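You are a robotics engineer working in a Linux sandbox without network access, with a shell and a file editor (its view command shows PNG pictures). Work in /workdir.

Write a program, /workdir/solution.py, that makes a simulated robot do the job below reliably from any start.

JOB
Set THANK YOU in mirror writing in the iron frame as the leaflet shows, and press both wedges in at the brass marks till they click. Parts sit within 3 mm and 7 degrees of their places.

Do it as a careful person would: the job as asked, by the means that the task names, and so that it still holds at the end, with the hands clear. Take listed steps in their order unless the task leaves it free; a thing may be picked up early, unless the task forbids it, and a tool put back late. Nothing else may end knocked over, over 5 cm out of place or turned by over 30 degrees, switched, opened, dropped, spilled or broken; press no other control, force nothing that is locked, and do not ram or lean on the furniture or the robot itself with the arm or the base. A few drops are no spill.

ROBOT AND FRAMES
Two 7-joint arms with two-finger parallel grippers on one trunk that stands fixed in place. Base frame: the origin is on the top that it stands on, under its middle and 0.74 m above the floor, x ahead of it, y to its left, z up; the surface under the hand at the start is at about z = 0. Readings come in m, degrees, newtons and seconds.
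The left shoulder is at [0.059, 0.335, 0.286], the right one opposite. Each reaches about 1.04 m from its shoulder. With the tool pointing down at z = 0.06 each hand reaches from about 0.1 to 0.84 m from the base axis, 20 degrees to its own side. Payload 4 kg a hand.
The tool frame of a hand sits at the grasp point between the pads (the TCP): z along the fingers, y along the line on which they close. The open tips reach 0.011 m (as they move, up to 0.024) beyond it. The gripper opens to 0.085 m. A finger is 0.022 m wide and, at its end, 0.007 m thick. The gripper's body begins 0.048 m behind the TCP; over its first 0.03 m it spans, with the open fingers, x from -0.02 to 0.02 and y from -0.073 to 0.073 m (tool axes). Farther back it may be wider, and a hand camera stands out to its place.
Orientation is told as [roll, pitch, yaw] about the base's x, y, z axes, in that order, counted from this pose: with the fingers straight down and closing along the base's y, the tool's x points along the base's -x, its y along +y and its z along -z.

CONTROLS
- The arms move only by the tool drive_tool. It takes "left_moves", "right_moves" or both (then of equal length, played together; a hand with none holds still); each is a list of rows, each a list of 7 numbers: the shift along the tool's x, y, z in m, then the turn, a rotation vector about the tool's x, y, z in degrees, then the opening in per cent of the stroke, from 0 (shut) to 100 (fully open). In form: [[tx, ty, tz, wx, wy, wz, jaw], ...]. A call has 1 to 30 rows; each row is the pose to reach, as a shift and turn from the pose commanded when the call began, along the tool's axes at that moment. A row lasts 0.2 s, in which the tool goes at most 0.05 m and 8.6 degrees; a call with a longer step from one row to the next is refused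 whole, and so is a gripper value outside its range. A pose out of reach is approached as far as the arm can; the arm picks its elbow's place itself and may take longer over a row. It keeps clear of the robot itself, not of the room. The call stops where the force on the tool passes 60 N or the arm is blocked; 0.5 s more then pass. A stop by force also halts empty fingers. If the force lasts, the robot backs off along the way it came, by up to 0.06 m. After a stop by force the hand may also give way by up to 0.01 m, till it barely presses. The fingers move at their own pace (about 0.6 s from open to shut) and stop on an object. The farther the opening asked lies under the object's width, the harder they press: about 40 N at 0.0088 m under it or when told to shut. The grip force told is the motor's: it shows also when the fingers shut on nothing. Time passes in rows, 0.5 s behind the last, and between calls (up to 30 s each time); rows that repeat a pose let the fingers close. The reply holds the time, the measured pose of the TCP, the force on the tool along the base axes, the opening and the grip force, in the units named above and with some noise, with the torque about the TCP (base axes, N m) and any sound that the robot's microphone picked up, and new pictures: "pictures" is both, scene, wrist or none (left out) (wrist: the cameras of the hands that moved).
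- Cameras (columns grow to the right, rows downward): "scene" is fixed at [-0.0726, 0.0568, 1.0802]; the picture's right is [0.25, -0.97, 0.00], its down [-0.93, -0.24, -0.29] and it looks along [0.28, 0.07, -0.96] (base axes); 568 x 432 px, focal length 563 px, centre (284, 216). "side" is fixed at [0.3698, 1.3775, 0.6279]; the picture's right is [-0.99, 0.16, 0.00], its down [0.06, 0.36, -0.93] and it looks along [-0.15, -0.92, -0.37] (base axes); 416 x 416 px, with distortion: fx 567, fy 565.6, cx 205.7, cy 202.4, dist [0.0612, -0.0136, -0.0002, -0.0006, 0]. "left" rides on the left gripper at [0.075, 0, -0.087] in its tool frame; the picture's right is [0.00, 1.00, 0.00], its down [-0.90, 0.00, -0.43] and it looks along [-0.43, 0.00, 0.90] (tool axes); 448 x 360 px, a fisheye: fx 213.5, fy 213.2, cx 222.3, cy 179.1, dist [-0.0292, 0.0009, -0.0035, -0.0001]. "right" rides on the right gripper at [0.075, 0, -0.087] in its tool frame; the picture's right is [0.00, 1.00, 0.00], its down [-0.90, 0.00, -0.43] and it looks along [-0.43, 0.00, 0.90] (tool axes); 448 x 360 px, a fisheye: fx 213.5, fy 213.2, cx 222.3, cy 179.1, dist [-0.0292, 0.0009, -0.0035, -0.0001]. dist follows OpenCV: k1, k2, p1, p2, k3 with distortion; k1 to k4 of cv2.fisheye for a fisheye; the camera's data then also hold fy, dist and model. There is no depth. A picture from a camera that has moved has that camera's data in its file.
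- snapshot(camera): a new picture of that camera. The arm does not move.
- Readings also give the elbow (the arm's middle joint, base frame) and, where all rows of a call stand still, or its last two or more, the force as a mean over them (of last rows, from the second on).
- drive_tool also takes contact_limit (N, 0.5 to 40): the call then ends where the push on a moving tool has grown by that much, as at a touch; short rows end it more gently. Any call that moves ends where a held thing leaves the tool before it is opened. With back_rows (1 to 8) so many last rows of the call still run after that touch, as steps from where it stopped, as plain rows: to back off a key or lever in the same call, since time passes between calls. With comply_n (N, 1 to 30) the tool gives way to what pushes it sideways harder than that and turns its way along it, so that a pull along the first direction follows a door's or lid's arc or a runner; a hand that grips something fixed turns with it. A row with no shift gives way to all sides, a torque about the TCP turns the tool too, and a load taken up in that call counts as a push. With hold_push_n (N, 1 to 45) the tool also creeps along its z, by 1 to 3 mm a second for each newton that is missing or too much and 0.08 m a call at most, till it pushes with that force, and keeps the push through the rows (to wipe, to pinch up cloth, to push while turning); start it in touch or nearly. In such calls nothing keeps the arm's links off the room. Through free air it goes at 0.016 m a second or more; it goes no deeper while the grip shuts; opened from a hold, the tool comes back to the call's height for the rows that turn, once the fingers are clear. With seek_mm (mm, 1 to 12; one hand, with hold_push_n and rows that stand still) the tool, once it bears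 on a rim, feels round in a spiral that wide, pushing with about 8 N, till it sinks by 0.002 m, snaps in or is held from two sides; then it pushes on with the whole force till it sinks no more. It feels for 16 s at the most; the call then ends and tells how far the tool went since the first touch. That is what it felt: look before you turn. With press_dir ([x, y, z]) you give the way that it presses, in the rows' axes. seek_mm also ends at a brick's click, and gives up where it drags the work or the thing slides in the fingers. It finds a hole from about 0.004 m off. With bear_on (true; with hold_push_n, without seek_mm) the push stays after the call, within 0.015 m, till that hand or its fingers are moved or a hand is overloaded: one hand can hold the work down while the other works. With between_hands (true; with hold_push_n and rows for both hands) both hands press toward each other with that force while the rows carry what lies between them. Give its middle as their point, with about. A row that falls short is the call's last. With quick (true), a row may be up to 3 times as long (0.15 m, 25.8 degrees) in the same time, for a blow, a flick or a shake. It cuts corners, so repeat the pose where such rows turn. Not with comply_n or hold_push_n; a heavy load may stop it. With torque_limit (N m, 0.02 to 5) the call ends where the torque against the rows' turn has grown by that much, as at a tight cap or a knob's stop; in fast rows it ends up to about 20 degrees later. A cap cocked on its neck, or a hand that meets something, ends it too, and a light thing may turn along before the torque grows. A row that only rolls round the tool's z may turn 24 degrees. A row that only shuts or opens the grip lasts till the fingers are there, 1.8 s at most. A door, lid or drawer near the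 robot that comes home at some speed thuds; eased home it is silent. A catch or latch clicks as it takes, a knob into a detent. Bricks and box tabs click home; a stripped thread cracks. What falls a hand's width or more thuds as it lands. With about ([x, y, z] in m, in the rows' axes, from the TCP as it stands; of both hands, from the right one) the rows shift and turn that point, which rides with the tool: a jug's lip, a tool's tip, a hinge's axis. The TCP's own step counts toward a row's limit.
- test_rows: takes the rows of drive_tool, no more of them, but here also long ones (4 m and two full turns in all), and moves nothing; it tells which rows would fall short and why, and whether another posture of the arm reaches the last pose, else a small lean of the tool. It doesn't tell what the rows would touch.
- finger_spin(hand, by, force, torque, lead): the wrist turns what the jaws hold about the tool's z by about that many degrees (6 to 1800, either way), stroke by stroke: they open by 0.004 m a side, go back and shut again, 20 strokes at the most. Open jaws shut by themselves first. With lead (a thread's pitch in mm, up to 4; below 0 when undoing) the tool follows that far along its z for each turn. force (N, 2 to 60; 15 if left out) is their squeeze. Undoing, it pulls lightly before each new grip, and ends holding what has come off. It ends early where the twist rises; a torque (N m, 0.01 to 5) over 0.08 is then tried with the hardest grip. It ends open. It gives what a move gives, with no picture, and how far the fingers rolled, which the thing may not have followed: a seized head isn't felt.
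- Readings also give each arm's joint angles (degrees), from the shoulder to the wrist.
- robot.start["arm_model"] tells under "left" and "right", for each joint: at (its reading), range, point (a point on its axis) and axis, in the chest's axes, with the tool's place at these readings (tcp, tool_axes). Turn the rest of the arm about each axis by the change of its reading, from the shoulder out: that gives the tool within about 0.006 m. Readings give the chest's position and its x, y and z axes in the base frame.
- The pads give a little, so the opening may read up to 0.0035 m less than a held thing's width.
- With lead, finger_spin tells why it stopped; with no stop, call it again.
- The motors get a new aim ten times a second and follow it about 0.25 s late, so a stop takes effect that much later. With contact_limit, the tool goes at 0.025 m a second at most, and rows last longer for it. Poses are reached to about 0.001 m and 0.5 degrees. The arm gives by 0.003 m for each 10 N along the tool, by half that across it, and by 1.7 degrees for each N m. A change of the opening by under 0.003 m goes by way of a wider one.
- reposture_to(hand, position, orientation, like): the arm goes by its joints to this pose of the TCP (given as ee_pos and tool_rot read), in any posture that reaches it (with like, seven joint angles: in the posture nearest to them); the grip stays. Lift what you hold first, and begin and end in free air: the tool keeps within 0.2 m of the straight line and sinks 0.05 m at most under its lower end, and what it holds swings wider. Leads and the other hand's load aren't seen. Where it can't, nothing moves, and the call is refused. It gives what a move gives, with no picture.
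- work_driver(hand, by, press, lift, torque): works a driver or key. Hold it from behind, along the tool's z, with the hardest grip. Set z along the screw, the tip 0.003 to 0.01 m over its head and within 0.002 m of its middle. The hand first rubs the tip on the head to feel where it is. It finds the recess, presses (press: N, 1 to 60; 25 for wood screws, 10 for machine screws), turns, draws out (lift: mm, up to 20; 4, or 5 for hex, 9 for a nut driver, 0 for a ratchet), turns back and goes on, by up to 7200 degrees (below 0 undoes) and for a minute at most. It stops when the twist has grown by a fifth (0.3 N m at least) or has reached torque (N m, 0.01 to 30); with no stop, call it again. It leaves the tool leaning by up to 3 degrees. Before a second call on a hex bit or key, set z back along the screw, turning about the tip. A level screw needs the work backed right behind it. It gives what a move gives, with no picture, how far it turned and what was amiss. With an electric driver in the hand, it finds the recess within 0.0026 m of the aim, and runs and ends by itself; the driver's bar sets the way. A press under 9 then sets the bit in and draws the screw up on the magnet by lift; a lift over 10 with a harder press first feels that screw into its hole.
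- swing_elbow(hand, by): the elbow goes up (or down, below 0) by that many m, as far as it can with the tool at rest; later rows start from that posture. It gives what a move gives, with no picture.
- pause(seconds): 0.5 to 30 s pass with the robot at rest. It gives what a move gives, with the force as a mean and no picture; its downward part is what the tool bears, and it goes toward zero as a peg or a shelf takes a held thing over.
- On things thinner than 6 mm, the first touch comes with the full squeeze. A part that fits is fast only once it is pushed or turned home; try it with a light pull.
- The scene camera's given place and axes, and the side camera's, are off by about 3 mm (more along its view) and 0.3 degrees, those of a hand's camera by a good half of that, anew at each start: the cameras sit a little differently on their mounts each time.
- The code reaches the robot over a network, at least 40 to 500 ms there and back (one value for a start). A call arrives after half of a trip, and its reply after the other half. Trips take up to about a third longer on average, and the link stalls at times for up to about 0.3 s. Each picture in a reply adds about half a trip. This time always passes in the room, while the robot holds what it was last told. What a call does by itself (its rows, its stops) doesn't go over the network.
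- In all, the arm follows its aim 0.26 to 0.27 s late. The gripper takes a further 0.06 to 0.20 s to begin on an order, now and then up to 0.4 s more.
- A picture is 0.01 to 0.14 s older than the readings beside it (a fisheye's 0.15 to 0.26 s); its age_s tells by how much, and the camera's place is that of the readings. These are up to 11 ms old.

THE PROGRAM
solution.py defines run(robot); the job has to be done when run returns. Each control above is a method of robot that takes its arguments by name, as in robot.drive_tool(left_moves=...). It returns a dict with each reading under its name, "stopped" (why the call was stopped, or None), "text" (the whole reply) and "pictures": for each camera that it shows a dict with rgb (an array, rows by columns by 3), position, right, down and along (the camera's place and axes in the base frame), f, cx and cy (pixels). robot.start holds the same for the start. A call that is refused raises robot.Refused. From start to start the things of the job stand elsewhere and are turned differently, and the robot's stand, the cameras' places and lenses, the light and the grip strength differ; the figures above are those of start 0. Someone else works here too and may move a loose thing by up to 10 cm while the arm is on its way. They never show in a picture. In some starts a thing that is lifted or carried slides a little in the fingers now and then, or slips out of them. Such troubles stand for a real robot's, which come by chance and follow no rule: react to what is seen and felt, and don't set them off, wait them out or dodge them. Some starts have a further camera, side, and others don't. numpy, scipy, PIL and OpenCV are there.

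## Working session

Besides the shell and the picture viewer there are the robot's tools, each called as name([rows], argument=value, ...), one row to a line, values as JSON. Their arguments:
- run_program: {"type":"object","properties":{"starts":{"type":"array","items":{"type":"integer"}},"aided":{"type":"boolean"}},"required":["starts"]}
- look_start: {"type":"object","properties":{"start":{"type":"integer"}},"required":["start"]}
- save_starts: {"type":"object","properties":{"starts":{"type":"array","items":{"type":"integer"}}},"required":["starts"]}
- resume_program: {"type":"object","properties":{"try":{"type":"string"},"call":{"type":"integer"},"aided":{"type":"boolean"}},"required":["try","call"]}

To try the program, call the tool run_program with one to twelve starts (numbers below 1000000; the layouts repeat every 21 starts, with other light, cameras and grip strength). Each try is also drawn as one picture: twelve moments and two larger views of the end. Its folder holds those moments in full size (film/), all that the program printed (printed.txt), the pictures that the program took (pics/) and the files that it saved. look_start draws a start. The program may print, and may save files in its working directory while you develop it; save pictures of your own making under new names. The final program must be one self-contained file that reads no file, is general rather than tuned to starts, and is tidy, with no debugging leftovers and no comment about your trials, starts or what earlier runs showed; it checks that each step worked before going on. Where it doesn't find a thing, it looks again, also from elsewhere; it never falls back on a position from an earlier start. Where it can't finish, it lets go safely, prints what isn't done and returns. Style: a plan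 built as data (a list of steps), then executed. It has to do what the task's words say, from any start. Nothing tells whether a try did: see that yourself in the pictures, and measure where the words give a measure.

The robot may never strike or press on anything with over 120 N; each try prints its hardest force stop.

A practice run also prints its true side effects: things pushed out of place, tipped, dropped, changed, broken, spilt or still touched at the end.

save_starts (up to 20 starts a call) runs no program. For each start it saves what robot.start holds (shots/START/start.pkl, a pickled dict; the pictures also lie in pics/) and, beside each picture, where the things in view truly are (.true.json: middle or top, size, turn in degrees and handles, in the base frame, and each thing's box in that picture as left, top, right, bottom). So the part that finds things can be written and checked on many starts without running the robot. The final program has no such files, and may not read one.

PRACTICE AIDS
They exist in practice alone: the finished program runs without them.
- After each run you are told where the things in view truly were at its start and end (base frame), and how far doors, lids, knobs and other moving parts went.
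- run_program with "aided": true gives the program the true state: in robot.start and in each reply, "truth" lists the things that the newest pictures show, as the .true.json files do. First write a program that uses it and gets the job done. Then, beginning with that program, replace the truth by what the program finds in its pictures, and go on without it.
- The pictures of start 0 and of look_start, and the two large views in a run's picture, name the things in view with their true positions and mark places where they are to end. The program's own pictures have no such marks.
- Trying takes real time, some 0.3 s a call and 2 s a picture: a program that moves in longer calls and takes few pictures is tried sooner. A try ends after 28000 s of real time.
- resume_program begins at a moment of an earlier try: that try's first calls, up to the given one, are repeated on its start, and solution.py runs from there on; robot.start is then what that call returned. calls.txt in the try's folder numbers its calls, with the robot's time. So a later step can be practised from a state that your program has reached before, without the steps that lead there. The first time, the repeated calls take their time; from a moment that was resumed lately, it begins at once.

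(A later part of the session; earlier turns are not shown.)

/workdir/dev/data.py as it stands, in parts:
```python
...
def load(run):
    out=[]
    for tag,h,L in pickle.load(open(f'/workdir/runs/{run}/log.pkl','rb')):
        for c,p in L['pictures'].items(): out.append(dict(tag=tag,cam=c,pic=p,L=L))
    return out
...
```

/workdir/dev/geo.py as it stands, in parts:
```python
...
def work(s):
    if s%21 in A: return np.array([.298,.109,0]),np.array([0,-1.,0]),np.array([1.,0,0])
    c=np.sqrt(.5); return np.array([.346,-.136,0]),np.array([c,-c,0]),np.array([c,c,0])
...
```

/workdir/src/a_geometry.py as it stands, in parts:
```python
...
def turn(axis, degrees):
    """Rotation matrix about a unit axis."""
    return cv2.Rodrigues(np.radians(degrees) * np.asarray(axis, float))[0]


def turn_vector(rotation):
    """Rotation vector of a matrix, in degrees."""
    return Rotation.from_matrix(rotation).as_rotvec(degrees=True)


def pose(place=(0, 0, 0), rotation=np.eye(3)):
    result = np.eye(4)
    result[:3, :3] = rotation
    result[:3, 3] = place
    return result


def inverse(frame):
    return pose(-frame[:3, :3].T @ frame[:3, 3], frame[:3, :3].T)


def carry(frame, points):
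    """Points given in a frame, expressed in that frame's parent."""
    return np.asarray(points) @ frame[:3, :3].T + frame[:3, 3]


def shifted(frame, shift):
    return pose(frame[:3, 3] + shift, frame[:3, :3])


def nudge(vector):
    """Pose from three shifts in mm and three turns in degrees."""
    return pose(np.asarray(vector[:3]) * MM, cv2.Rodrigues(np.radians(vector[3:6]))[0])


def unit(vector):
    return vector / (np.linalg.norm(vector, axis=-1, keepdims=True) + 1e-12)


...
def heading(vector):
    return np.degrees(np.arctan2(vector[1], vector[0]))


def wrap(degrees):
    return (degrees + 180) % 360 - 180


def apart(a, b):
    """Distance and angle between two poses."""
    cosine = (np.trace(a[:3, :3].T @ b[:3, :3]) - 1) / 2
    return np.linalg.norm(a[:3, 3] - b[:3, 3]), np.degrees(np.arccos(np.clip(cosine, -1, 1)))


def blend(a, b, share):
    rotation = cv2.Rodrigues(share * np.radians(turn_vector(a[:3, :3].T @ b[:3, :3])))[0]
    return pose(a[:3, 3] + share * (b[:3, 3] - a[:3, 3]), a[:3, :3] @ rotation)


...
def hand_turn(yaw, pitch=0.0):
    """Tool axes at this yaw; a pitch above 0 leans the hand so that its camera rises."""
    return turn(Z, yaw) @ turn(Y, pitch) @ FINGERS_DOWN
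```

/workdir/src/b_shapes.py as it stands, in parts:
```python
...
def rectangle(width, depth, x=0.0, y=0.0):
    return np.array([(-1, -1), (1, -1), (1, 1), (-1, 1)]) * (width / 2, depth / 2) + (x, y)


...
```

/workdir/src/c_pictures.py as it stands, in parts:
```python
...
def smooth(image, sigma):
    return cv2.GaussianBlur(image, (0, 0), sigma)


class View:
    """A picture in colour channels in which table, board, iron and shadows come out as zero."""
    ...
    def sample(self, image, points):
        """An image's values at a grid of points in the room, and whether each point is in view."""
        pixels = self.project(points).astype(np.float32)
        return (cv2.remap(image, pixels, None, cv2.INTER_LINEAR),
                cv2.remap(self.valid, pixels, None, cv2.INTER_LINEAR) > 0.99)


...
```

View /workdir/view/a.png

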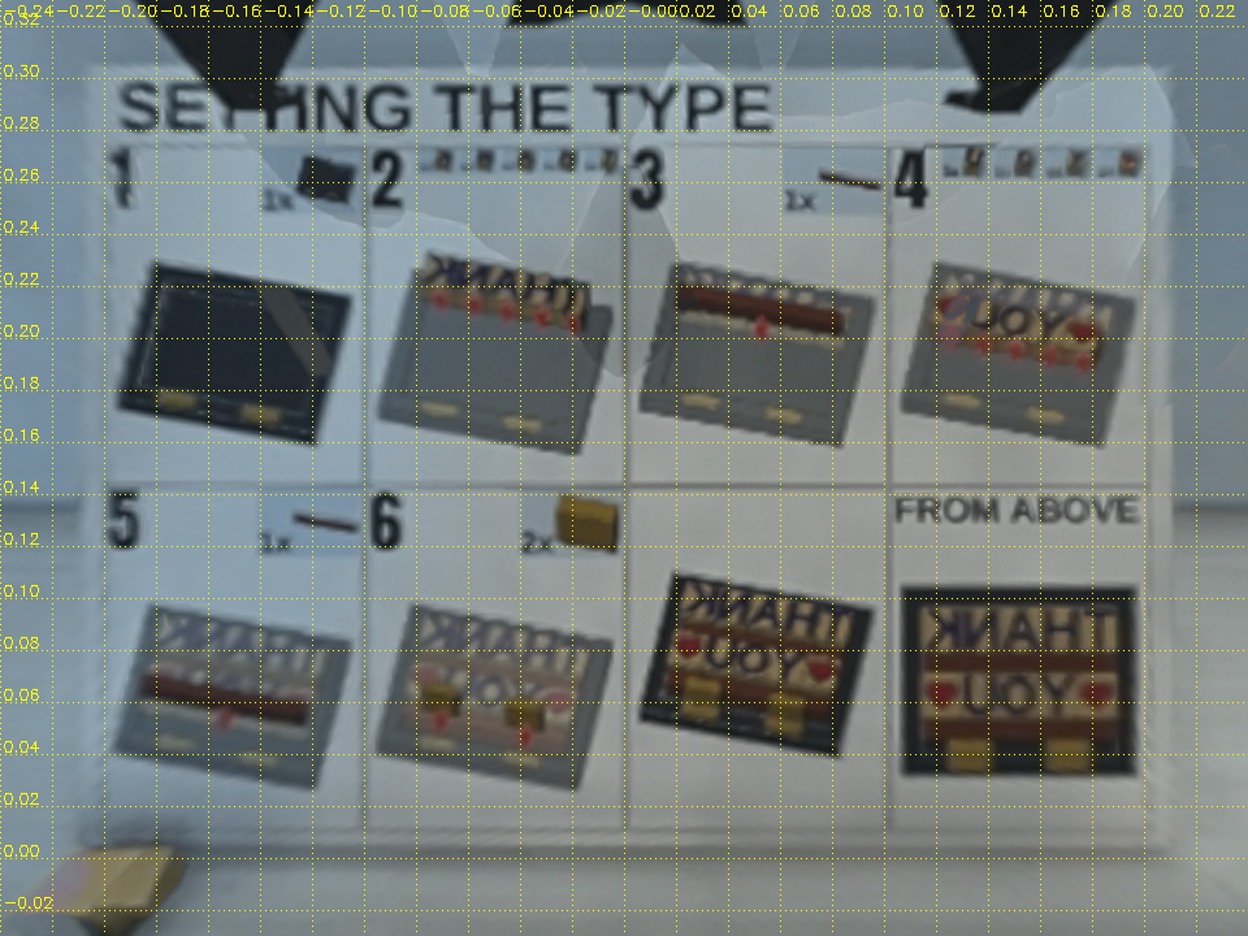

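```bash
cd /workdir
cat > src/d_room.py <<'EOF'


# ---------------------------------------------------------------- the room

# The iron frame's own axes: x to the right as seen from the brass marks, y away from them, z up from the table.
BOARD_TOP, FLOOR, RIM = 9 * MM, 13.8 * MM, 25 * MM
OUTER = np.array([67.4, 54.2]) * MM
INNER = OUTER - 12 * MM
MARKS = (-27.7 * MM, 27.7 * MM)
BOARD = ((-290, 290), (-105, 145))
FAR = 0.03  # gaps wider than this are not told apart


def slab(frame, *extent):
    """A box, as pose and half sizes, from its extent in mm along a frame's axes."""
    low, high = np.transpose(extent) * MM
    return frame @ pose((low + high) / 2), np.abs(high - low) / 2


def box_corners(frame, half):
    return carry(frame, np.array(list(itertools.product((-1, 1), repeat=3))) * half)


def clearance(poses, moving, fixed):
    """For each pose, the least gap between the boxes that move with it and the fixed boxes."""
    poses = np.reshape(poses, (-1, 1, 4, 4))
    frames = (poses @ np.array([frame for frame, _ in moving])).reshape(-1, 4, 4)
    halves = np.tile([half for _, half in moving], (len(poses), 1))
    fixed_frames, fixed_halves = map(np.array, zip(*fixed))
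    offsets = np.einsum("nmi,mij->nmj", frames[:, None, :3, 3] - fixed_frames[:, :3, 3], fixed_frames[:, :3, :3])
    rough = np.linalg.norm(np.maximum(np.abs(offsets) - fixed_halves, 0), axis=-1)
    a, b = np.nonzero(rough < np.linalg.norm(halves, axis=-1)[:, None] + FAR)
    own = frames[a, :3, :3].transpose(0, 2, 1) @ fixed_frames[b, :3, :3]
    crossed = np.cross(own[:, :, None], np.eye(3)).reshape(-1, 9, 3)
    axes = unit(np.concatenate([np.broadcast_to(np.eye(3), own.shape), own, crossed], axis=1))
    parted = (np.abs(axes @ offsets[a, b, :, None]) - np.abs(axes) @ fixed_halves[b, :, None]
              - np.abs(axes @ own.transpose(0, 2, 1)) @ halves[a, :, None])[..., 0]
    parted[(axes ** 2).sum(-1) < 0.5] = -1
    least = np.full(len(poses), FAR)
    np.minimum.at(least, a // len(moving), parted.max(1, initial=-1))
    return least


def plane(frame, xs, ys, z=0.0):
    """A grid of points in a frame, row by row."""
    x, y = np.meshgrid(xs, ys)
    return carry(frame, np.dstack([x, y, np.full(x.shape, z)]))


class Room:
    """What stands fast round the iron frame."""

    def __init__(self, frame):
        self.frame = frame
        self.leaflet, self.leaflet_doubt = frame @ pose((0, 0.165, 0)), 100

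    def at(self, x, y, z):
        return carry(self.frame, np.array([x, y, z]))

    def local(self, points):
        return carry(inverse(self.frame), points)

    @property
    def sheet(self):
        """The leaflet's printed side: x along its foot, y up its slope."""
        return self.leaflet @ pose(rotation=turn(X, 60))

    def holders(self):
        return [slab(self.frame, (way * 17, way * 43), (104, 126), (9, 18)) for way in (-1, 1)]

    def marks(self):
        return [slab(self.frame, (x / MM - 12, x / MM + 12), (-52, -43), (24, 25)) for x in MARKS]

    def iron(self):
        (x, y), (u, v), top = OUTER / MM, INNER / MM, RIM / MM
        return [slab(self.frame, *extent) for extent in (
            ((-x, -u), (-y, y), (0, top)), ((u, x), (-y, y), (0, top)),
            ((-x, x), (-y, -v), (0, top)), ((-x, x), (v, y), (0, top)), ((-x, x), (-y, y), (0, FLOOR / MM)))]

    def ground(self):
        return [slab(self.frame, (-900, 900), (-900, 900), (-200, 0)), slab(self.frame, *BOARD, (-100, BOARD_TOP / MM))]

    def upright(self):
        """Leaflet, walls and the robot's own post and feet."""
        wide, base = 213 + self.leaflet_doubt, np.eye(4)
        return [slab(self.sheet, (-wide, wide), (0, 310), (-50, 1)), slab(self.leaflet, (-wide, wide), (60, 200), (0, 100)),
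                slab(self.frame, (-900, 900), (400, 600), (0, 900)), slab(self.frame, (580, 800), (-900, 900), (0, 900)),
                slab(base, (-60, 55), (-55, 55), (0, 110)), slab(base, (0, 90), (-35, 35), (65, 110)),
                slab(base, (-150, 30), (-35, 35), (0, 900)),
                *(slab(pose(shoulder * (1, 1, 0), turn(Z, angle)), (-48, 48), (-20, 20), (0, 350))
                  for shoulder in SHOULDERS.values() for angle in (0, 45, 90, 135))]

    def fixtures(self):
        return self.ground() + self.iron() + self.holders() + self.upright()

    def level(self, point):
        """Height of what a thing at this point would stand on."""
        x, y, _ = self.local(point)
        if abs(x) < INNER[0] and abs(y) < INNER[1]:
            return FLOOR
        return BOARD_TOP if BOARD[0][0] < x / MM < BOARD[0][1] and BOARD[1][0] < y / MM < BOARD[1][1] else 0.0

    def locate_leaflet(self, views):
        """Finds the easel by the eight drawings on the leaflet; tells whether they were seen."""
        cell = 4
        drawing = np.array([(-181, 229), (-105, 216), (-119, 159), (-195, 173)])
        drawings = [(drawing + (100.3 * column, -132 * row), 0.45) for row in (0, 1) for column in range(4 - 2 * row)]
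        drawings += [(drawing, 1.0), (drawing + (200.6, -120), 0.85), (rectangle(91, 73, 151.5, 68.5), 0.85)]
        pattern = np.zeros((240, 416), np.float32)
        for outline, darkness in drawings:
            cv2.fillConvexPoly(pattern, (outline + (208, -10)).round().astype(np.int32), -darkness)
        pattern = cv2.resize(pattern, None, fx=1 / cell, fy=1 / cell, interpolation=cv2.INTER_AREA)
        pattern -= smooth(pattern, 6)
        xs, ys = (np.arange(-368, 368, cell) + cell / 2) * MM, (np.arange(10, 250, cell) + cell / 2) * MM

        def match(away, yaw):
            foot = self.frame @ pose((0, away * MM, 0), turn(Z, yaw))
            grid, total, count = plane(foot @ pose(rotation=turn(X, 60)), xs, ys), 0.0, 0.3
            for view in views:
                light, seen = view.sample(view.channels[..., 2], grid)
                light, seen = np.log(light + 8), seen.astype(np.float32)
                total, count = total + (light - smooth(light * seen, 6) / (smooth(seen, 6) + 1e-6)) * seen, count + seen
            scores = cv2.matchTemplate(total / count, pattern, cv2.TM_CCOEFF_NORMED)[0]
            return scores.max(), away, yaw, foot @ pose(((scores.argmax() * cell - 160) * MM, 0, 0))

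        best = max((match(away, yaw) for away in range(140, 230, 8) for yaw in range(-9, 10, 3)), key=lambda m: m[0])
        for step in (4, 2, 1):
            best = max((match(best[1] + i * step, best[2] + j * step / 3) for i in (-1, 0, 1) for j in (-1, 0, 1)),
                       key=lambda m: m[0])
        if best[0] > 0.45:
            self.leaflet, self.leaflet_doubt = best[3], 0
        return best[0] > 0.45


def frame_guesses(view):
    """Where a picture shows a dark oblong with two brass marks on one rim, the likeliest first."""
    cell = 3 * MM
    xs, ys = np.arange(0.0, 0.8, cell), np.arange(-0.6, 0.6, cell)
    channels, seen = view.sample(cv2.blur(view.channels, (2, 2), anchor=(0, 0)), plane(np.eye(4), xs, ys, RIM))
    light = np.log(channels[..., 2] + 8)
    brass = np.clip(np.minimum(channels[..., 0], 8 * channels[..., 1]) / (channels[..., 2] + 15), 0, 0.6) * seen
    plain = np.exp(-(channels[..., 0] / (0.3 * channels[..., 2] + 4)) ** 2) * seen
    steps = np.arange(-36, 37) * cell
    best, best_yaw = np.zeros(light.shape), np.zeros(light.shape)
    for yaw in range(0, 360, 4):
        x, y, _ = np.moveaxis(plane(pose(rotation=turn(Z, -yaw)), steps, steps), -1, 0)
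        beyond = np.maximum(np.abs(x) - OUTER[0], np.abs(y) - OUTER[1])
        mark = (np.abs(np.abs(x) - MARKS[1]) < 12 * MM) & (np.abs(y + 47 * MM) < 4 * MM)

        def mean(image, where):
            return cv2.filter2D(image, -1, (where / where.sum()).astype(np.float32))

        edge = mean(light, (beyond > 2 * MM) & (beyond < 12 * MM)) - mean(light, (beyond < 0) & (beyond > -10 * MM) & ~mark)
        marked = np.minimum(mean(brass, mark & (x < 0)), mean(brass, mark & (x > 0))) - 2 * mean(brass, beyond < 0)
        score = np.clip(edge, 0, 0.4) * np.maximum(marked, 0) * mean(plain, beyond < -14 * MM) ** 4
        best, best_yaw = np.maximum(best, score), np.where(score > best, yaw, best_yaw)
    peaks = np.argwhere((best == ndimage.maximum_filter(best, 25)) & (best > 0.006))
    return [(best[i, j], pose((xs[j], ys[i], 0), turn(Z, best_yaw[i, j])))
            for i, j in sorted(peaks, key=lambda peak: -best[tuple(peak)])]


def rim_rays(view, frame, reach):
    """Rays, in the camera's axes, to the rim's outer edges where they stand against the board."""
    eye, rays = carry(inverse(frame), view.eye), []
    step = 0.25 * MM
    across = np.arange(-reach, reach, step)
    for axis, way in itertools.product((0, 1), (1, -1)):
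        if way * eye[axis] > OUTER[axis] - 2 * MM:
            continue
        along = np.arange(4 * MM - OUTER[1 - axis], OUTER[1 - axis] - 3 * MM, MM)
        grid = np.full((len(along), len(across), 3), RIM)
        grid[..., axis], grid[..., 1 - axis] = way * (OUTER[axis] + across), along[:, None]
        channels, seen = view.sample(view.channels, carry(frame, grid))
        rise = ndimage.gaussian_filter(np.log(channels[..., 2] + 8), (1.2, 2.5), order=(0, 1))
        plain = (np.abs(channels[..., 0]) < 0.25 * channels[..., 2] + 3).all(1) & seen.all(1)
        for row in range(1, len(along), 3):
            k = rise[row, 1:-1].argmax() + 1
            before, peak, after = rise[row, k - 1:k + 2]
            if plain[row] and peak > 0.008 and before < peak > after:
                point = grid[row, k].copy()
                point[axis] += way * step * (before - after) / (2 * (before - 2 * peak + after))
                rays.append([*carry(inverse(view.frame) @ frame, point), axis, way])
    return np.reshape(rays, (-1, 5))


def fit_rim(views, frame, looseness):
    """The frame's pose and the camera's seat on its mount, from the rim's edges; also the share of edge that fits."""
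    def unpack(values):
        return frame @ nudge([*values[:2], 0, 0, 0, values[2]]), nudge(values[3:])

    def misses(values, found):
        placed, mount = unpack(values)
        result = []
        for view, rays in zip(views, found):
            camera = inverse(placed) @ view.given @ mount
            ways = rays[:, :3] @ camera[:3, :3].T
            points = camera[:3, 3] + ways * (RIM - camera[2, 3]) / ways[:, 2:]
            axes = rays[:, 3].astype(int)
            result.append((points[np.arange(len(rays)), axes] * rays[:, 4] - OUTER[axes]) / MM)
        return np.concatenate([*result, values[:3] * 0.01, values[3:6] * 0.1 / looseness, values[6:] * 1.5 / looseness])

    values = np.zeros(9)
    for reach in (10, 6, 3, 2.5):
        placed, mount = unpack(values)
        for view in views:
            view.frame = view.given @ mount
        found = [rim_rays(view, placed, reach * MM) for view in views]
        values = least_squares(misses, values, loss="cauchy", f_scale=reach / 10, args=(found,)).x
    placed, mount = unpack(values)
    for view in views:
        view.frame = view.given @ mount
    return placed, mount, np.sum(np.abs(misses(values, found)[:-9]) < 0.6) / (150 * len(views))
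EOF
cat > dev/build.py <<'EOF'
import glob,sys
src=''.join(open(f).read() for f in sorted(glob.glob('/workdir/src/[a-z]_*.py')))
open('/workdir/dev/core.py','w').write(src)
if 'final' in sys.argv: open('/workdir/solution.py','w').write(src)
print(src.count('\n'),'lines')
EOF
cat > dev/t_frame.py <<'EOF'
import sys,pickle,time; sys.path.insert(0,'/workdir/dev')
from core import *; from geo import work
for s in range(26):
    st=pickle.load(open(f'/workdir/shots/{s}/start.pkl','rb')); o,U,V=work(s); W=pose(o,np.column_stack([U,V,Z]))
    t=time.time(); v=View(st['pictures']['scene']); g=frame_guesses(v)
    F,m,q=fit_rim([v],g[0][1],1e-3); d=inverse(W)@F; d0=inverse(W)@g[0][1]
    r=Room(F); ok=r.locate_leaflet([v]); l=inverse(W)@r.leaflet
    print(s,[round(x[0],3) for x in g[:3]],np.round(d0[:2,3]*1e3,1),round(heading(d0[:,0]),1),np.round(d[:2,3]*1e3,1),round(heading(d[:,0]),1),round(q,2),ok,np.round(l[:2,3]*1e3),round(heading(l[:,0]),1),round(time.time()-t,1))
EOF
python dev/build.py; python dev/t_frame.py
```

```text
609 lines
0 [np.float64(0.12), np.float64(0.011), np.float64(0.009)] [-5. -7.] -2.0 [-7.2 -6.3] -0.0 0.56 True [ -7. 169.] 0.3 4.6
1 [np.float64(0.138), np.float64(0.027), np.float64(0.02)] [ 9.2 -2.1] -3.0 [ 6.5 -1.7] -0.3 0.39 True [ 19. 184.] -0.3 4.7
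2 [np.float64(0.146), np.float64(0.037), np.float64(0.015)] [-3.5  2.1] 1.0 [-2.   3.5] 0.1 0.51 True [ 14. 186.] 0.4 4.6
3 [np.float64(0.135), np.float64(0.024), np.float64(0.014)] [-1.4 -4.2] 1.0 [ 1.6 -3. ] 0.0 0.46 True [  2. 179.] -0.3 4.6
4 [np.float64(0.129), np.float64(0.015), np.float64(0.011)] [-3.5  2.1] 1.0 [-0.6 -0.2] -0.3 0.5 True [ 20. 168.] -2.3 3.8
5 [np.float64(0.129), np.float64(0.017), np.float64(0.012)] [ 4. -1.] -2.0 [ 4.5 -0.5] -0.2 0.47 True [-23. 188.] -0.2 3.2
6 [np.float64(0.147), np.float64(0.012), np.float64(0.01)] [-2.  8.] 2.0 [-10.1   8.3] 0.3 0.43 True [  1. 185.] 0.6 3.6
7 [np.float64(0.13), np.float64(0.017), np.float64(0.012)] [-1.4  0. ] 1.0 [-1.4  0.6] 0.1 0.4 True [ 18. 185.] -0.3 3.5
8 [np.float64(0.085), np.float64(0.012), np.float64(0.012)] [-3.5  2.1] -3.0 [-4.9  3.3] -0.0 0.55 True [ -5. 180.] -0.7 3.7
9 [np.float64(0.034), np.float64(0.014), np.float64(0.014)] [-5.7  0. ] 1.0 [-5.8  1.9] 0.4 0.69 True [ -7. 178.] 0.4 3.4
10 [np.float64(0.144), np.float64(0.023), np.float64(0.013)] [-7.8  6.4] 1.0 [-16.3   6.3] -0.1 0.41 True [ 12. 182.] -1.4 3.5
11 [np.float64(0.126), np.float64(0.009), np.float64(0.007)] [ 1. 11.] -2.0 [ 1.5 10.3] -0.1 0.4 True [ -2. 186.] -0.1 3.3
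12 [np.float64(0.148), np.float64(0.028), np.float64(0.02)] [2.8 0. ] 1.0 [4.5 0.3] -0.1 0.51 True [ 25. 181.] 2.5 3.5
13 [np.float64(0.13), np.float64(0.016), np.float64(0.012)] [-1.4 -4.2] -3.0 [-1.4 -1.7] -0.2 0.37 True [ -1. 174.] 0.1 4.1
14 [np.float64(0.077), np.float64(0.013), np.float64(0.012)] [2.8 4.2] 1.0 [2.8 4.7] -0.3 0.59 True [ 24. 180.] -0.9 3.5
15 [np.float64(0.09), np.float64(0.012), np.float64(0.01)] [0.7 2.1] 1.0 [ 1.2 -7. ] 0.1 0.53 True [  5. 164.] 0.4 3.5
16 [np.float64(0.101), np.float64(0.012), np.float64(0.012)] [ 0.7 -2.1] 1.0 [ 1.9 -2.4] 0.0 0.52 True [  2. 174.] 0.3 3.5
17 [np.float64(0.153), np.float64(0.011)] [4.9 2.1] 1.0 [-4.5  3.3] 0.2 0.39 False [ -5. 168.] 0.2 3.8
18 [np.float64(0.113), np.float64(0.016), np.float64(0.014)] [ 4.9 -6.4] -3.0 [ 1.6 -5.3] -0.0 0.38 True [ 10. 180.] 1.0 3.6
19 [np.float64(0.153), np.float64(0.018), np.float64(0.016)] [1. 5.] -2.0 [0.6 5.8] 0.2 0.36 True [  0. 183.] 2.8 3.3
20 [np.float64(0.139), np.float64(0.015), np.float64(0.014)] [-7.8 -6.4] 1.0 [-7.6 -7.2] 0.1 0.62 True [ 92. 169.] 2.8 3.5
21 [np.float64(0.153), np.float64(0.034), np.float64(0.028)] [-2. -1.] -2.0 [-2.7  0.4] -0.3 0.49 True [ -2. 177.] 0.4 3.5
22 [np.float64(0.086), np.float64(0.021), np.float64(0.01)] [ 4.9 -2.1] 1.0 [ 4.7 -1.6] 0.2 0.44 False [  4. 163.] 0.2 4.1
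23 [np.float64(0.075), np.float64(0.011), np.float64(0.006)] [11.3 -4.2] -3.0 [ 7.8 -5. ] -0.2 0.44 True [ 24. 177.] 0.5 4.6
24 [np.float64(0.13), np.float64(0.015), np.float64(0.012)] [-5.7  4.2] 1.0 [-14.7   4.5] -0.6 0.37 True [ -5. 188.] -0.6 4.4
25 [np.float64(0.15), np.float64(0.013), np.float64(0.013)] [ 0.7 -2.1] 1.0 [-8.7 -0.4] -0.2 0.47 True [ 24. 171.] -2.2 4.5
```

```bash
cd /workdir && python - <<'EOF'
s=open('src/d_room.py').read()
s=s.replace('def fit_rim(views, frame, looseness):','def fit_rim(views, frame):')
s=s.replace('values[3:6] * 0.1 / looseness, values[6:] * 1.5 / looseness])','values[3:6] * 0.2, values[6:] * 2])')
s=s.replace('for reach in (10, 6, 3, 2.5):','for reach in (6, 4, 2.5):')
s=s.replace('''    placed, mount = unpack(values)
    for view in views:
        view.frame = view.given @ mount
    return placed, mount, np.sum(''','''    return *unpack(values), np.sum(''')
open('src/d_room.py','w').write(s)
EOF
cat > src/e_arms.py <<'EOF'


# ---------------------------------------------------------------- the arms

SHOULDERS = {"left": np.array([0.06, 0.33, 0.2857]), "right": np.array([0.06, -0.33, 0.2857])}
UPPER_ARM, FOREARM, WRIST = 0.4208, 0.3143, 0.3093
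STROKE = 85 * MM
LENS = np.array([75, 0, -87]) * MM


class Trouble(Exception):
    """A move did not go as it should."""


def tip(opening):
    """How far the fingertips reach beyond the TCP."""
    return np.sqrt(0.0575 ** 2 - (opening / 2 - 0.0057) ** 2) - 0.033


def finger_boxes(opening):
    inside, end, boxes = opening / 2 / MM, tip(opening) / MM, []
    for side in (np.eye(4), pose(rotation=turn(Z, 180))):
        back = side @ pose(np.array([0, inside + 10.5, end - 6]) * MM, turn(X, 25))
        boxes += [slab(side, (-11, 11), (inside, inside + 6), (end - 40, end)),
                  slab(back, (-11.5, 11.5), (-9, 0), (-46, 0)),
                  slab(side, (-18, 18), (inside, min(inside + 45, 75)), (-50, end - 42))]
    return boxes


def hand_boxes(opening):
    """Fingers, body, camera and wrist in the tool's axes, the bulky ones with a margin."""
    return finger_boxes(opening) + [slab(np.eye(4), *extent) for extent in (
        ((-24, 24), (-77, 77), (-95, -47)), ((-61, 45), (-44, 44), (-135, -73)), ((40, 106), (-30, 30), (-135, -73)),
        ((-46, 86), (-50, 50), (-190, -135)), ((-52, 52), (-60, 60), (-360, -190)))]


def joints_for(hand, poses):
    """Swing, lift, elbow and the three wrist angles that give these poses with the elbow at its highest."""
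    poses = np.reshape(poses, (-1, 4, 4))
    x, y, z = (poses[:, :3, 3] - WRIST * poses[:, :3, 2] - SHOULDERS[hand]).T
    elbow = np.arccos(np.clip((x * x + y * y + z * z - UPPER_ARM ** 2 - FOREARM ** 2) / (2 * UPPER_ARM * FOREARM), -1, 1))
    swing = np.arctan2(y, x)
    lift = np.arctan2(np.hypot(x, y), z) - np.arctan2(FOREARM * np.sin(elbow), UPPER_ARM + FOREARM * np.cos(elbow))
    rest = Rotation.from_euler("ZY", np.column_stack([swing, lift + elbow])).inv().as_matrix() @ poses[:, :3, :3]
    return np.degrees(np.column_stack([swing, lift, elbow, np.arctan2(rest[:, 1, 2], rest[:, 0, 2]),
                                       np.arccos(np.clip(rest[:, 2, 2], -1, 1)), np.arctan2(-rest[:, 2, 1], rest[:, 2, 0])]))


def poses_for(hand, joints):
    upper = Rotation.from_euler("ZY", joints[:, :2], degrees=True)
    lower = upper * Rotation.from_euler("Y", joints[:, 2:3], degrees=True)
    tool = lower * Rotation.from_euler("ZYZ", joints[:, 3:] + (0, 0, 180), degrees=True)
    places = SHOULDERS[hand] + UPPER_ARM * upper.apply(Z) + FOREARM * lower.apply(Z) + WRIST * tool.apply(Z)
    return np.array([pose(*both) for both in zip(places, tool.as_matrix())])


def reachable(hand, poses):
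    joints = joints_for(hand, poses)
    return ((joints > (-140, -60, 15, -110, 12, -162)) & (joints < (140, 100, 141, 110, 112, 162))).all(1)


def paced(path, step=0.04, angle=7.5):
    """Poses picked from a fine path, one for each row, easing in and out."""
    lengths = np.cumsum([0] + [np.max(np.array(apart(a, b)) / (step, angle)) for a, b in zip(path, path[1:])])
    count = int(np.ceil(lengths[-1] + 1)) + (lengths[-1] > 0.7)
    speeds = np.minimum(1, 0.5 * np.minimum(np.arange(count) + 1, np.arange(count, 0, -1)))
    spots = np.interp(np.cumsum(speeds) / speeds.sum() * lengths[-1], lengths, np.arange(len(path)))
    starts = np.minimum(spots.astype(int), len(path) - 2)
    return [blend(path[k], path[k + 1], spot - k) for k, spot in zip(starts, spots)]


class Arm:
    """One arm with its gripper and camera. Both arms share one dict of the newest readings."""

    def __init__(self, robot, readings, hand):
        self.robot, self.readings, self.hand = robot, readings, hand
        self.asked = min(self.width, STROKE)
        self.mount, self.frame = np.eye(4), None
        self.load, self.grip = None, None

    def reading(self, name):
        return np.array(self.readings[f"{self.hand}_{name}"], float)

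    @property
    def pose(self):
        rotation = Rotation.from_euler("xyz", self.reading("tool_rot"), degrees=True).as_matrix()
        return pose(self.reading("ee_pos"), rotation @ FINGERS_DOWN)

    @property
    def width(self):
        return float(self.reading("width"))

    def boxes(self):
        """The hand and what it holds, in the tool's axes."""
        return hand_boxes(self.width) + ([(self.grip, self.load.shape.half)] if self.load else [])

    def outline(self):
        """The whole arm as boxes in the room."""
        tool = self.pose
        boxes = [(tool @ frame, half) for frame, half in self.boxes()]
        joints = [SHOULDERS[self.hand], self.reading("elbow"), carry(tool, -WRIST * Z)]
        for a, b in zip(joints, joints[1:]):
            along = unit(b - a)
            side = unit(np.cross(Z + 0.01 * X, along))
            boxes.append((pose((a + b) / 2, np.column_stack([side, np.cross(along, side), along])),
                          np.array([0.07, 0.055, np.linalg.norm(b - a) / 2 + 0.05])))
        return boxes

    def play(self, poses, **options):
        """Drives through poses, one to a row; returns why the arm stopped early, if it did."""
        start = self.pose
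        for first in range(0, len(poses), 30):
            batch = poses[first:first + 30]
            steps = [inverse(start) @ goal for goal in batch]
            rows = [np.concatenate([step[:3, 3], turn_vector(step[:3, :3]), [100 * self.asked / STROKE]]).tolist()
                    for step in steps]
            self.readings.update(self.robot.drive_tool(**{f"{self.hand}_moves": rows}, **options))
            if self.readings["stopped"]:
                break
            start = batch[-1]
        return self.readings["stopped"]

    def follow(self, poses):
        stopped = self.play(poses)
        distance, angle = apart(self.pose, poses[-1])
        if stopped or distance > 0.012 or angle > 4:
            raise Trouble(f"the {self.hand} hand did not get to its goal ({stopped or 'it fell short'})")

    def move(self, goal, step=0.03):
        self.follow(paced([self.pose, goal], step))

    def feel(self, goal, force, step=2 * MM):
        """Moves straight toward a pose until the hand meets this force; tells whether it did."""
        start = self.pose
        count = int(np.clip(np.ceil(np.max(np.array(apart(start, goal)) / (step, 3))), 1, 30))
        return bool(self.play([blend(start, goal, k / count) for k in range(1, count + 1)], contact_limit=force))

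    def set_fingers(self, opening):
        self.asked = float(np.clip(opening, 0, STROKE))
        self.play([self.pose])

    def route(self, goal, obstacles):
        """The legs of a way to a pose that keeps clear of the obstacles, or None."""
        start, boxes = self.pose, self.boxes()
        margin = min(0.015, clearance([start, goal], boxes, obstacles).min() - 2 * MM)
        first, last = joints_for(self.hand, [start, goal])
        spin = self.reading("joint angles")[6] * (1 if self.hand == "left" else -1)
        first[5] = spin + wrap(first[5] - spin)
        low = min(start[2, 3], goal[2, 3])
        for height in low + np.array([0, 0.03, 0.06, 0.1, 0.15, 0.22, 0.3]):
            up, over = (shifted(end, Z * max(height - end[2, 3], 0)) for end in (start, goal))
            a, b = joints_for(self.hand, [up, over])
            a[5] = first[5] + wrap(a[5] - first[5])
            sweep = poses_for(self.hand, np.linspace(a, b, int(np.abs(b - a).max() / 2) + 4))
            legs = [[blend(start, up, k / 8) for k in range(9)], list(sweep), [blend(over, goal, k / 8) for k in range(9)]]
            legs = [leg for leg in legs if leg is legs[1] or apart(leg[0], leg[-1])[0] > 0]
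            if reachable(self.hand, over)[0] and clearance(np.concatenate(legs), boxes, obstacles).min() >= margin:
                return legs
        return None

    def travel(self, goal, obstacles):
        if abs(self.reading("joint angles")[2]) > 25:
            self.readings.update(self.robot.swing_elbow(hand=self.hand, by=0.3))
        legs = self.route(goal, obstacles)
        if legs is None:
            raise Trouble(f"there is no clear way for the {self.hand} hand")
        self.follow([row for leg in legs for row in paced(leg)])

    def rest(self, seconds=0.5):
        self.readings.update(self.robot.pause(seconds=seconds))

    def look(self):
        self.rest()
        picture = self.robot.snapshot(camera=self.hand)["pictures"][self.hand]
        tool = self.pose
        hidden = [box_corners(tool @ frame, half) for frame, half in finger_boxes(self.width)]
        hidden.append(box_corners(*slab(tool, (-20, 20), (-75, 75), (-100, -47))))
        return View(picture, self.mount, hidden)
EOF
cat > dev/exp2.py <<'EOF'
import sys,pickle,time; sys.path.insert(0,'/workdir/dev')
from core import *
def viewpoints(point,distance,pitches,off):
    ray=turn(Y,-off)@Z
    return np.array([pose(point-R@(LENS+distance*ray),R) for R in (hand_turn(y,p) for y in range(0,360,15) for p in pitches)])
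def run(robot):
    out=open('dev.txt','w'); log=[]
    def P(*a): print(*a,file=out,flush=True)
    rd=dict(robot.start); arms={h:Arm(robot,rd,h) for h in HANDS}
    room=Room(frame_guesses(View(rd['pictures']['scene']))[0][1])
    other=lambda h:arms['left' if h=='right' else 'right']
    def obst(h): return room.fixtures()+other(h).outline()+[slab(room.frame,(-600,600),(-400,400),(0,45))]
    def go(h,T,tag):
        a=arms[h]; t=rd['time_s']; q3=a.reading('joint angles')[2]; a.travel(T,obst(h)); P(tag,h,round(rd['time_s']-t,1),np.round((a.pose-T)[:3,3]*1e3,1),q3,a.reading('joint angles').round(),joints_for(h,T)[0].round())
    def park(h):
        c=np.array([pose(SHOULDERS[h]*(1,1,0)+turn(Z,az)@(0.23,0,0.26),hand_turn(az+180)) for az in range(-90,91,10)])
        l=room.local(c[:,:3,3]); ok=(clearance(c,hand_boxes(STROKE),room.upright())>=FAR)&(l[:,1]>-.37)&(np.abs(l[:,0])<.5)
        go(h,c[np.argmax(np.linalg.norm(l,axis=1)*ok)],'park')
    def shot(h,tag):
        a=arms[h]
        if tag=='frame': log.append(('early',h,a.width,dict(rd,pictures=robot.snapshot(camera=h)['pictures'])))
        a.rest(); S=robot.snapshot(camera=h); log.append((tag,h,a.width,dict(rd,**S)))
    def best(h,c,extra=0):
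        ok=reachable(h,c)&(clearance(c,hand_boxes(STROKE),obst(h))>.015)
        cost=np.abs(joints_for(h,c)-joints_for(h,arms[h].pose)).max(1)+extra+1e4*~ok
        return c[cost.argmin()] if ok.any() else None
    for h in sorted(HANDS,key=lambda h:-np.linalg.norm(arms[h].pose[:2,3]-room.frame[:2,3])): park(h)
    log.append(('scene','scene',0,dict(rd,**robot.snapshot(camera='scene'))))
    pts=[room.at(u,v,0) for u in (-.27,-.09,.09,.27) for v in (-.15,.08)]
    for h in HANDS:
        for t,pitch in ((-135,15),(-45,0),(45,15),(135,0)):
            c=viewpoints(room.at(0,0,RIM),.17,[pitch],15); T=best(h,c,10*np.abs(joints_for(h,c)[:,5]-t))
            go(h,T,'frame'); shot(h,'frame')
        mine=[p for p in pts if min(HANDS,key=lambda k:abs(np.linalg.norm(p[:2]-SHOULDERS[k][:2])-.38))==h]
        while mine:
            mine.sort(key=lambda p:np.linalg.norm(p-arms[h].pose[:3,3])); p=mine.pop(0)
            T=best(h,viewpoints(p,.25,[0,10,20],10))
            if T is None: P('no view',room.local(p)); continue
            go(h,T,'survey'); shot(h,'survey')
        # close looks at odd parts
        T0={}
        for e in log:
            for t in e[3].get('truth',[]):
                if t['tilt'] and 'leaf' not in t['name']: T0[t['name'],round(t['centre'][0],2),round(t['centre'][1],2)]=t
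        for t in list(T0.values()):
            p=np.array(t['centre'])
            if min(HANDS,key=lambda k:abs(np.linalg.norm(p[:2]-SHOULDERS[k][:2])-.38))!=h: continue
            dirs=[]
            for k in range(2):
                c=viewpoints(p,.16,[-15,0,45,60],15); d=unit(c[:,:3,3]+c[:,:3,:3]@LENS-p)
                T=best(h,c,sum(600*(d@e) for e in dirs)+300*d[:,2])
                if T is None: P('no view',t); continue
                dirs.append(unit(carry(T,LENS)-p)); go(h,T,'close'); shot(h,'close')
        park(h)
    pickle.dump(log,open('log.pkl','wb')); print('done',rd['time_s'])
EOF
python dev/build.py; echo "import sys; sys.path.insert(0,'/workdir/dev')
from exp2 import run" > solution.py
```

```text
784 lines
```

run_program(starts=[0,1], aided=true)

```text
start 0: the program ran to its end; ended at 135 s after 84 calls; force stops 0; side effects: none; picture: runs/007_start0/film.png
truly, at the start (base frame, m): letter t block middle [0.13, 0.24, 0.012], turned 66.0 degrees; letter h block middle [0.458, 0.284, 0.011], turned -152.0 degrees; letter a block middle [0.245, 0.225, 0.021], turned 42.0 degrees; letter n block middle [0.176, 0.129, 0.015], turned -77.0 degrees; letter k block middle [0.115, 0.163, 0.012], turned 122.0 degrees; spacing bar middle [0.379, 0.349, 0.016], turned 7.0 degrees; heart block middle [0.4, -0.001, 0.021], turned -159.0 degrees; letter y block middle [0.204, -0.042, 0.021], turned 61.0 degrees; letter o block middle [0.389, 0.286, 0.021], turned 115.0 degrees; letter u block middle [0.212, 0.322, 0.021], turned -143.0 degrees; heart block middle [0.284, -0.161, 0.021], turned -156.0 degrees; spacing bar middle [0.42, -0.169, 0.016], turned 3.0 degrees; brass wedge middle [0.344, 0.218, 0.023], turned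 -162.0 degrees; brass wedge middle [0.393, 0.105, 0.023], turned -155.0 degrees; iron type frame middle [0.298, 0.109, 0.017], turned -90.0 degrees; type setting leaflet middle [0.573, 0.109, 0.133], turned -90.0 degrees
truly, at the end (base frame, m): letter t block middle [0.13, 0.24, 0.012], turned 66.0 degrees; letter h block middle [0.458, 0.284, 0.011], turned -152.0 degrees; letter a block middle [0.245, 0.225, 0.021], turned 42.0 degrees; letter n block middle [0.176, 0.129, 0.015], turned -77.0 degrees; letter k block middle [0.115, 0.163, 0.012], turned 122.0 degrees; spacing bar middle [0.379, 0.349, 0.016], turned 7.0 degrees; heart block middle [0.4, -0.001, 0.021], turned -159.0 degrees; letter y block middle [0.204, -0.042, 0.021], turned 61.0 degrees; letter o block middle [0.389, 0.286, 0.021], turned 115.0 degrees; letter u block middle [0.212, 0.322, 0.021], turned -143.0 degrees; heart block middle [0.284, -0.161, 0.021], turned -156.0 degrees; spacing bar middle [0.42, -0.169, 0.016], turned 3.0 degrees; brass wedge middle [0.344, 0.218, 0.023], turned -162.0 degrees; brass wedge middle [0.393, 0.105, 0.023], turned -155.0 degrees; letter r block middle [0.233, -0.136, 0.021], turned -90.0 degrees; letter e block middle [0.293, 0.354, 0.021], turned -90.0 degrees
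done 135.1

start 1: the program ran to its end; ended at 123 s after 76 calls; force stops 0; side effects: none; picture: runs/007_start1/film.png
truly, at the start (base frame, m): letter t block middle [0.475, -0.122, 0.021], turned -158.0 degrees; letter h block middle [0.128, 0.05, 0.021], turned -167.0 degrees; letter a block middle [0.289, -0.272, 0.012], turned -23.0 degrees; letter n block middle [0.361, -0.256, 0.021], turned 49.0 degrees; letter k block middle [0.419, -0.304, 0.021], turned -164.0 degrees; spacing bar middle [0.255, 0.095, 0.016], turned -166.0 degrees; heart block middle [0.58, -0.179, 0.021], turned 150.0 degrees; letter y block middle [0.291, 0.014, 0.021], turned -83.0 degrees; letter o block middle [0.373, 0.038, 0.021], turned 156.0 degrees; letter u block middle [0.438, 0.014, 0.013], turned 120.0 degrees; heart block middle [0.49, -0.433, 0.011], turned -174.0 degrees; spacing bar middle [0.498, -0.215, 0.016], turned 119.0 degrees; brass wedge middle [0.378, -0.038, 0.023], turned 139.0 degrees; brass wedge middle [0.436, -0.101, 0.023], turned 20.0 degrees; letter r block middle [0.473, -0.356, 0.021], turned -45.0 degrees; type setting leaflet middle [0.557, 0.054, 0.133], turned -45.0 degrees
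truly, at the end (base frame, m): letter t block middle [0.475, -0.122, 0.021], turned -158.0 degrees; letter h block middle [0.128, 0.05, 0.021], turned -167.0 degrees; letter a block middle [0.289, -0.272, 0.012], turned -23.0 degrees; letter n block middle [0.361, -0.256, 0.021], turned 49.0 degrees; letter k block middle [0.419, -0.304, 0.021], turned -164.0 degrees; spacing bar middle [0.255, 0.095, 0.016], turned -166.0 degrees; heart block middle [0.58, -0.179, 0.021], turned 150.0 degrees; letter y block middle [0.291, 0.014, 0.021], turned -83.0 degrees; letter o block middle [0.373, 0.038, 0.021], turned 156.0 degrees; letter u block middle [0.438, 0.014, 0.013], turned 120.0 degrees; heart block middle [0.49, -0.433, 0.011], turned -174.0 degrees; spacing bar middle [0.498, -0.215, 0.016], turned 119.0 degrees; brass wedge middle [0.378, -0.038, 0.023], turned 139.0 degrees; brass wedge middle [0.436, -0.101, 0.023], turned 20.0 degrees; letter e block middle [0.169, 0.033, 0.021], turned -45.0 degrees; letter r block middle [0.473, -0.356, 0.021], turned -45.0 degrees
done 123.1
```

```bash
cd /workdir; cut -c1-170 runs/007_start1/dev.txt; cat > dev/t_cal.py <<'EOF'
import sys,pickle,time; sys.path.insert(0,'/workdir/dev')
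from core import *; from geo import work
def tool(L,h): return pose(L[h+'_ee_pos'],Rotation.from_euler('xyz',L[h+'_tool_rot'],degrees=True).as_matrix()@FINGERS_DOWN)
def mkview(e,mount=np.eye(4)):
    tag,h,w,L=e; T=tool(L,h)
    hidden=[box_corners(T@f,hf) for f,hf in finger_boxes(w)]+[box_corners(*slab(T,(-20,20),(-75,75),(-100,-47)))]
    return View(L['pictures'][h],mount,hidden)
def calibrate(vs,F):
    return max((fit_rim(vs,F@pose((x*MM,y*MM,0))) for x in (-8,0,8) for y in (-8,0,8)),key=lambda r:r[2])
if __name__=='__main__':
  for run in sys.argv[1:]:
    log=pickle.load(open(f'/workdir/runs/{run}/log.pkl','rb')); o,U,V=work(int(run[9:])); W=pose(o,np.column_stack([U,V,Z]))
    F0=frame_guesses(View(log[0][3]['pictures']['scene']))[0][1]
    for h in HANDS:
        for tag in ('early','frame'):
            vs=[mkview(e) for e in log if e[:2]==(tag,h)]; t=time.time()
            if not vs: continue
            F,m,q=calibrate(vs,F0); d=inverse(W)@F
            print(run,h,tag,np.round(d[:2,3]*1e3,2),round(heading(d[:,0]),2),np.round(m[:3,3]*1e3,1),np.round(turn_vector(m[:3,:3]),2),round(q,2),round(time.time()-t,1))
EOF
python dev/t_cal.py 007_start0 007_start1; python - <<'EOF'
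import sys; sys.path.insert(0,'/workdir/dev')
from t_cal import *; from data import sheet
log=pickle.load(open('/workdir/runs/007_start1/log.pkl','rb'))
print(list(log[2][3]['pictures']['left']), log[2][3]['pictures']['left']['age_s'])
sheet([(e[3]['pictures'][e[1]]['rgb']*(.5+.5*mkview(e).valid[...,None])+40*(1-mkview(e).valid[...,None])*np.array([1,0,0])).astype(np.uint8) for e in log if e[0] in('survey','close')],4)
EOF
```

```text
park right 11.8 [-0.  -0.9 -0.3] 66.6 [-21.  -9.  26. 123.   4.  65.  -5.] [-50.  -7. 123.   0.  65.  -0.]
park left 6.3 [ 0.3 -0.1 -0.8] -16.7 [ 10.  -8.   0. 123.  -0.  65.   0.] [-10.  -7. 123.  -0.  65.  -0.]
frame left 4.2 [-2.6  2.2  0. ] 0.4 [  72.   55.    7.   62.    7.   74. -130.] [ -69.   55.   61.   12.   74. -133.]
frame left 3.5 [-0.4 -2.6  0.2] 6.5 [ 50.  44. -19.  83.  16.  56. -59.] [-61.  42.  85.  -0.  53. -46.]
frame left 3.0 [ 0.4 -0.3 -0.7] -19.0 [ 30.  40. -35. 106.  34.  30.  -9.] [-54.  34. 107. -13.  26.  32.]
frame left 6.3 [0.6 0.7 0.4] -34.7 [ 34.  56. -47.  73.  41.  68. 112.] [-56.  47.  73.  -0.  59. 139.]
survey left 4.3 [-3.4  2.2  0.5] -47.2 [ 59.  45. -15.  70.   3.  71. 123.] [-67.  45.  69.  -8.  72. 131.]
survey left 2.1 [ 2.9 -0.  -0.4] -15.3 [ 56.  39. -23.  91.   0.  66. 134.] [-71.  36.  92. -14.  68. 146.]
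no view {'name': 'letter u block', 'centre': [0.438, 0.014, 0.013], 'size': [0.021, 0.025, 0.023], 'yaw': 120.0, 'tilt': 90, 'foot_top_z': [0.0, 0.025]}
no view {'name': 'letter u block', 'centre': [0.438, 0.014, 0.013], 'size': [0.021, 0.025, 0.023], 'yaw': 120.0, 'tilt': 90, 'foot_top_z': [0.0, 0.025]}
park left 6.7 [-0.3 -2.2  0.2] -23.1 [ 33.  -8.  20. 123.   3.  65.  -5.] [-10.  -7. 123.  -0.  65.  -0.]
frame right 7.0 [ 0.7 -1.   0.5] 25.6 [  1.  32. -17. 114.  -6.  43. 123.] [  14.   31.  114.   18.   44. -136.]
frame right 3.0 [-0.9  1.3 -2.8] -16.9 [ 34.  22.   7. 127.  -6.  32.  52.] [ 29.  22. 126.   0.  32. -46.]
frame right 3.5 [-1.   0.2  0.8] 7.2 [ 81.  22.  41. 141. -15.  12. -30.] [ 49.  19. 141. -47.  16.  94.]
frame right 6.1 [ 0.4 -1.2  0.7] 40.5 [  70.   32.   48.  119.  -34.   44. -106.] [ 36.  26. 118.   0.  36. 141.]
survey right 3.9 [-1.1  1.   1.5] 47.5 [  66.   28.   22.  101.  -12.   54. -114.] [ 50.  27. 101.   0.  52. 125.]
survey right 2.3 [-0.8 -2.  -1.3] 22.0 [  80.   32.   12.   92.   -8.   56. -110.] [ 72.  32.  91.   0.  56. 117.]
survey right 2.9 [-0.7  3.4 -0.7] 12.4 [  65.   35.   27.   99.    6.   53. -105.] [ 47.  33.  99. -23.  56. 121.]
survey right 4.3 [ 3.4 -1.3 -1.2] 27.0 [  46.   16.   32.  124.   -2.   48. -134.] [ 21.  15. 123.  -8.  50. 147.]
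survey right 3.0 [-1.   1.4  0.2] 31.7 [  32.   30.   32.  109.    5.   51. -111.] [  9.  28. 108. -23.  54. 129.]
survey right 3.7 [-1.2 -0.4 -1.1] 31.7 [  31.   40.   11.   84.   15.   60. -106.] [ 25.  40.  84. -23.  61. 112.]
close right 4.5 [ 0.5 -0.3 -1.2] 11.2 [  -6.   31.   14.  118.  -34.   21. -132.] [-16.  30. 118.  13.  18. 152.]
close right 5.8 [ 0.5 -0.6  0.7] 14.0 [-27.  44. -22.  91.  15.  63. -15.] [-14.  42.  92.   0.  61.   1.]
park right 3.1 [ 2.3 -0.1  0. ] -22.1 [-64.  -7. -12. 122.  -2.  65.   3.] [-50.  -7. 123.   0.  65.  -0.]
007_start0 left early [ 1.11 -0.34] 0.09 [ 1.2  0.6 -2.5] [-0.16  0.24  0.01] 0.8 1.4
007_start0 left frame [ 1.11 -0.43] 0.05 [ 1.5 -0.  -2.5] [-0.41  0.09 -0.04] 0.92 1.6
007_start0 right early [-1.3  -0.21] 5.88 [-0.1  1.1 -1.3] [-0.08  1.52 -5.75] 0.73 1.7
007_start0 right frame [-0.39 -0.62] 0.83 [ 0.6  0.7 -1.7] [-0.16  0.27 -0.9 ] 0.91 1.4
007_start1 left early [ 0.43 -1.2 ] 3.0 [ 0.5  3.  -5.8] [ 0.15  1.25 -2.75] 0.6 2.5
007_start1 left frame [ 0.48 -1.67] 1.97 [ 2.4  1.7 -6.3] [-0.14  0.6  -1.89] 0.76 1.9
007_start1 right early [-0.53 -0.56] -2.6 [ 0.3 -0.9  1.1] [-0.22 -0.38  2.38] 0.77 1.4
007_start1 right frame [-0.76 -1.  ] -0.29 [ 0.3 -0.6  1.1] [-0.15  0.05  0.08] 0.82 1.4
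['position', 'right', 'down', 'along', 'f', 'cx', 'cy', 'fy', 'dist', 'model', 'age_s', 'rgb'] 0.237
```

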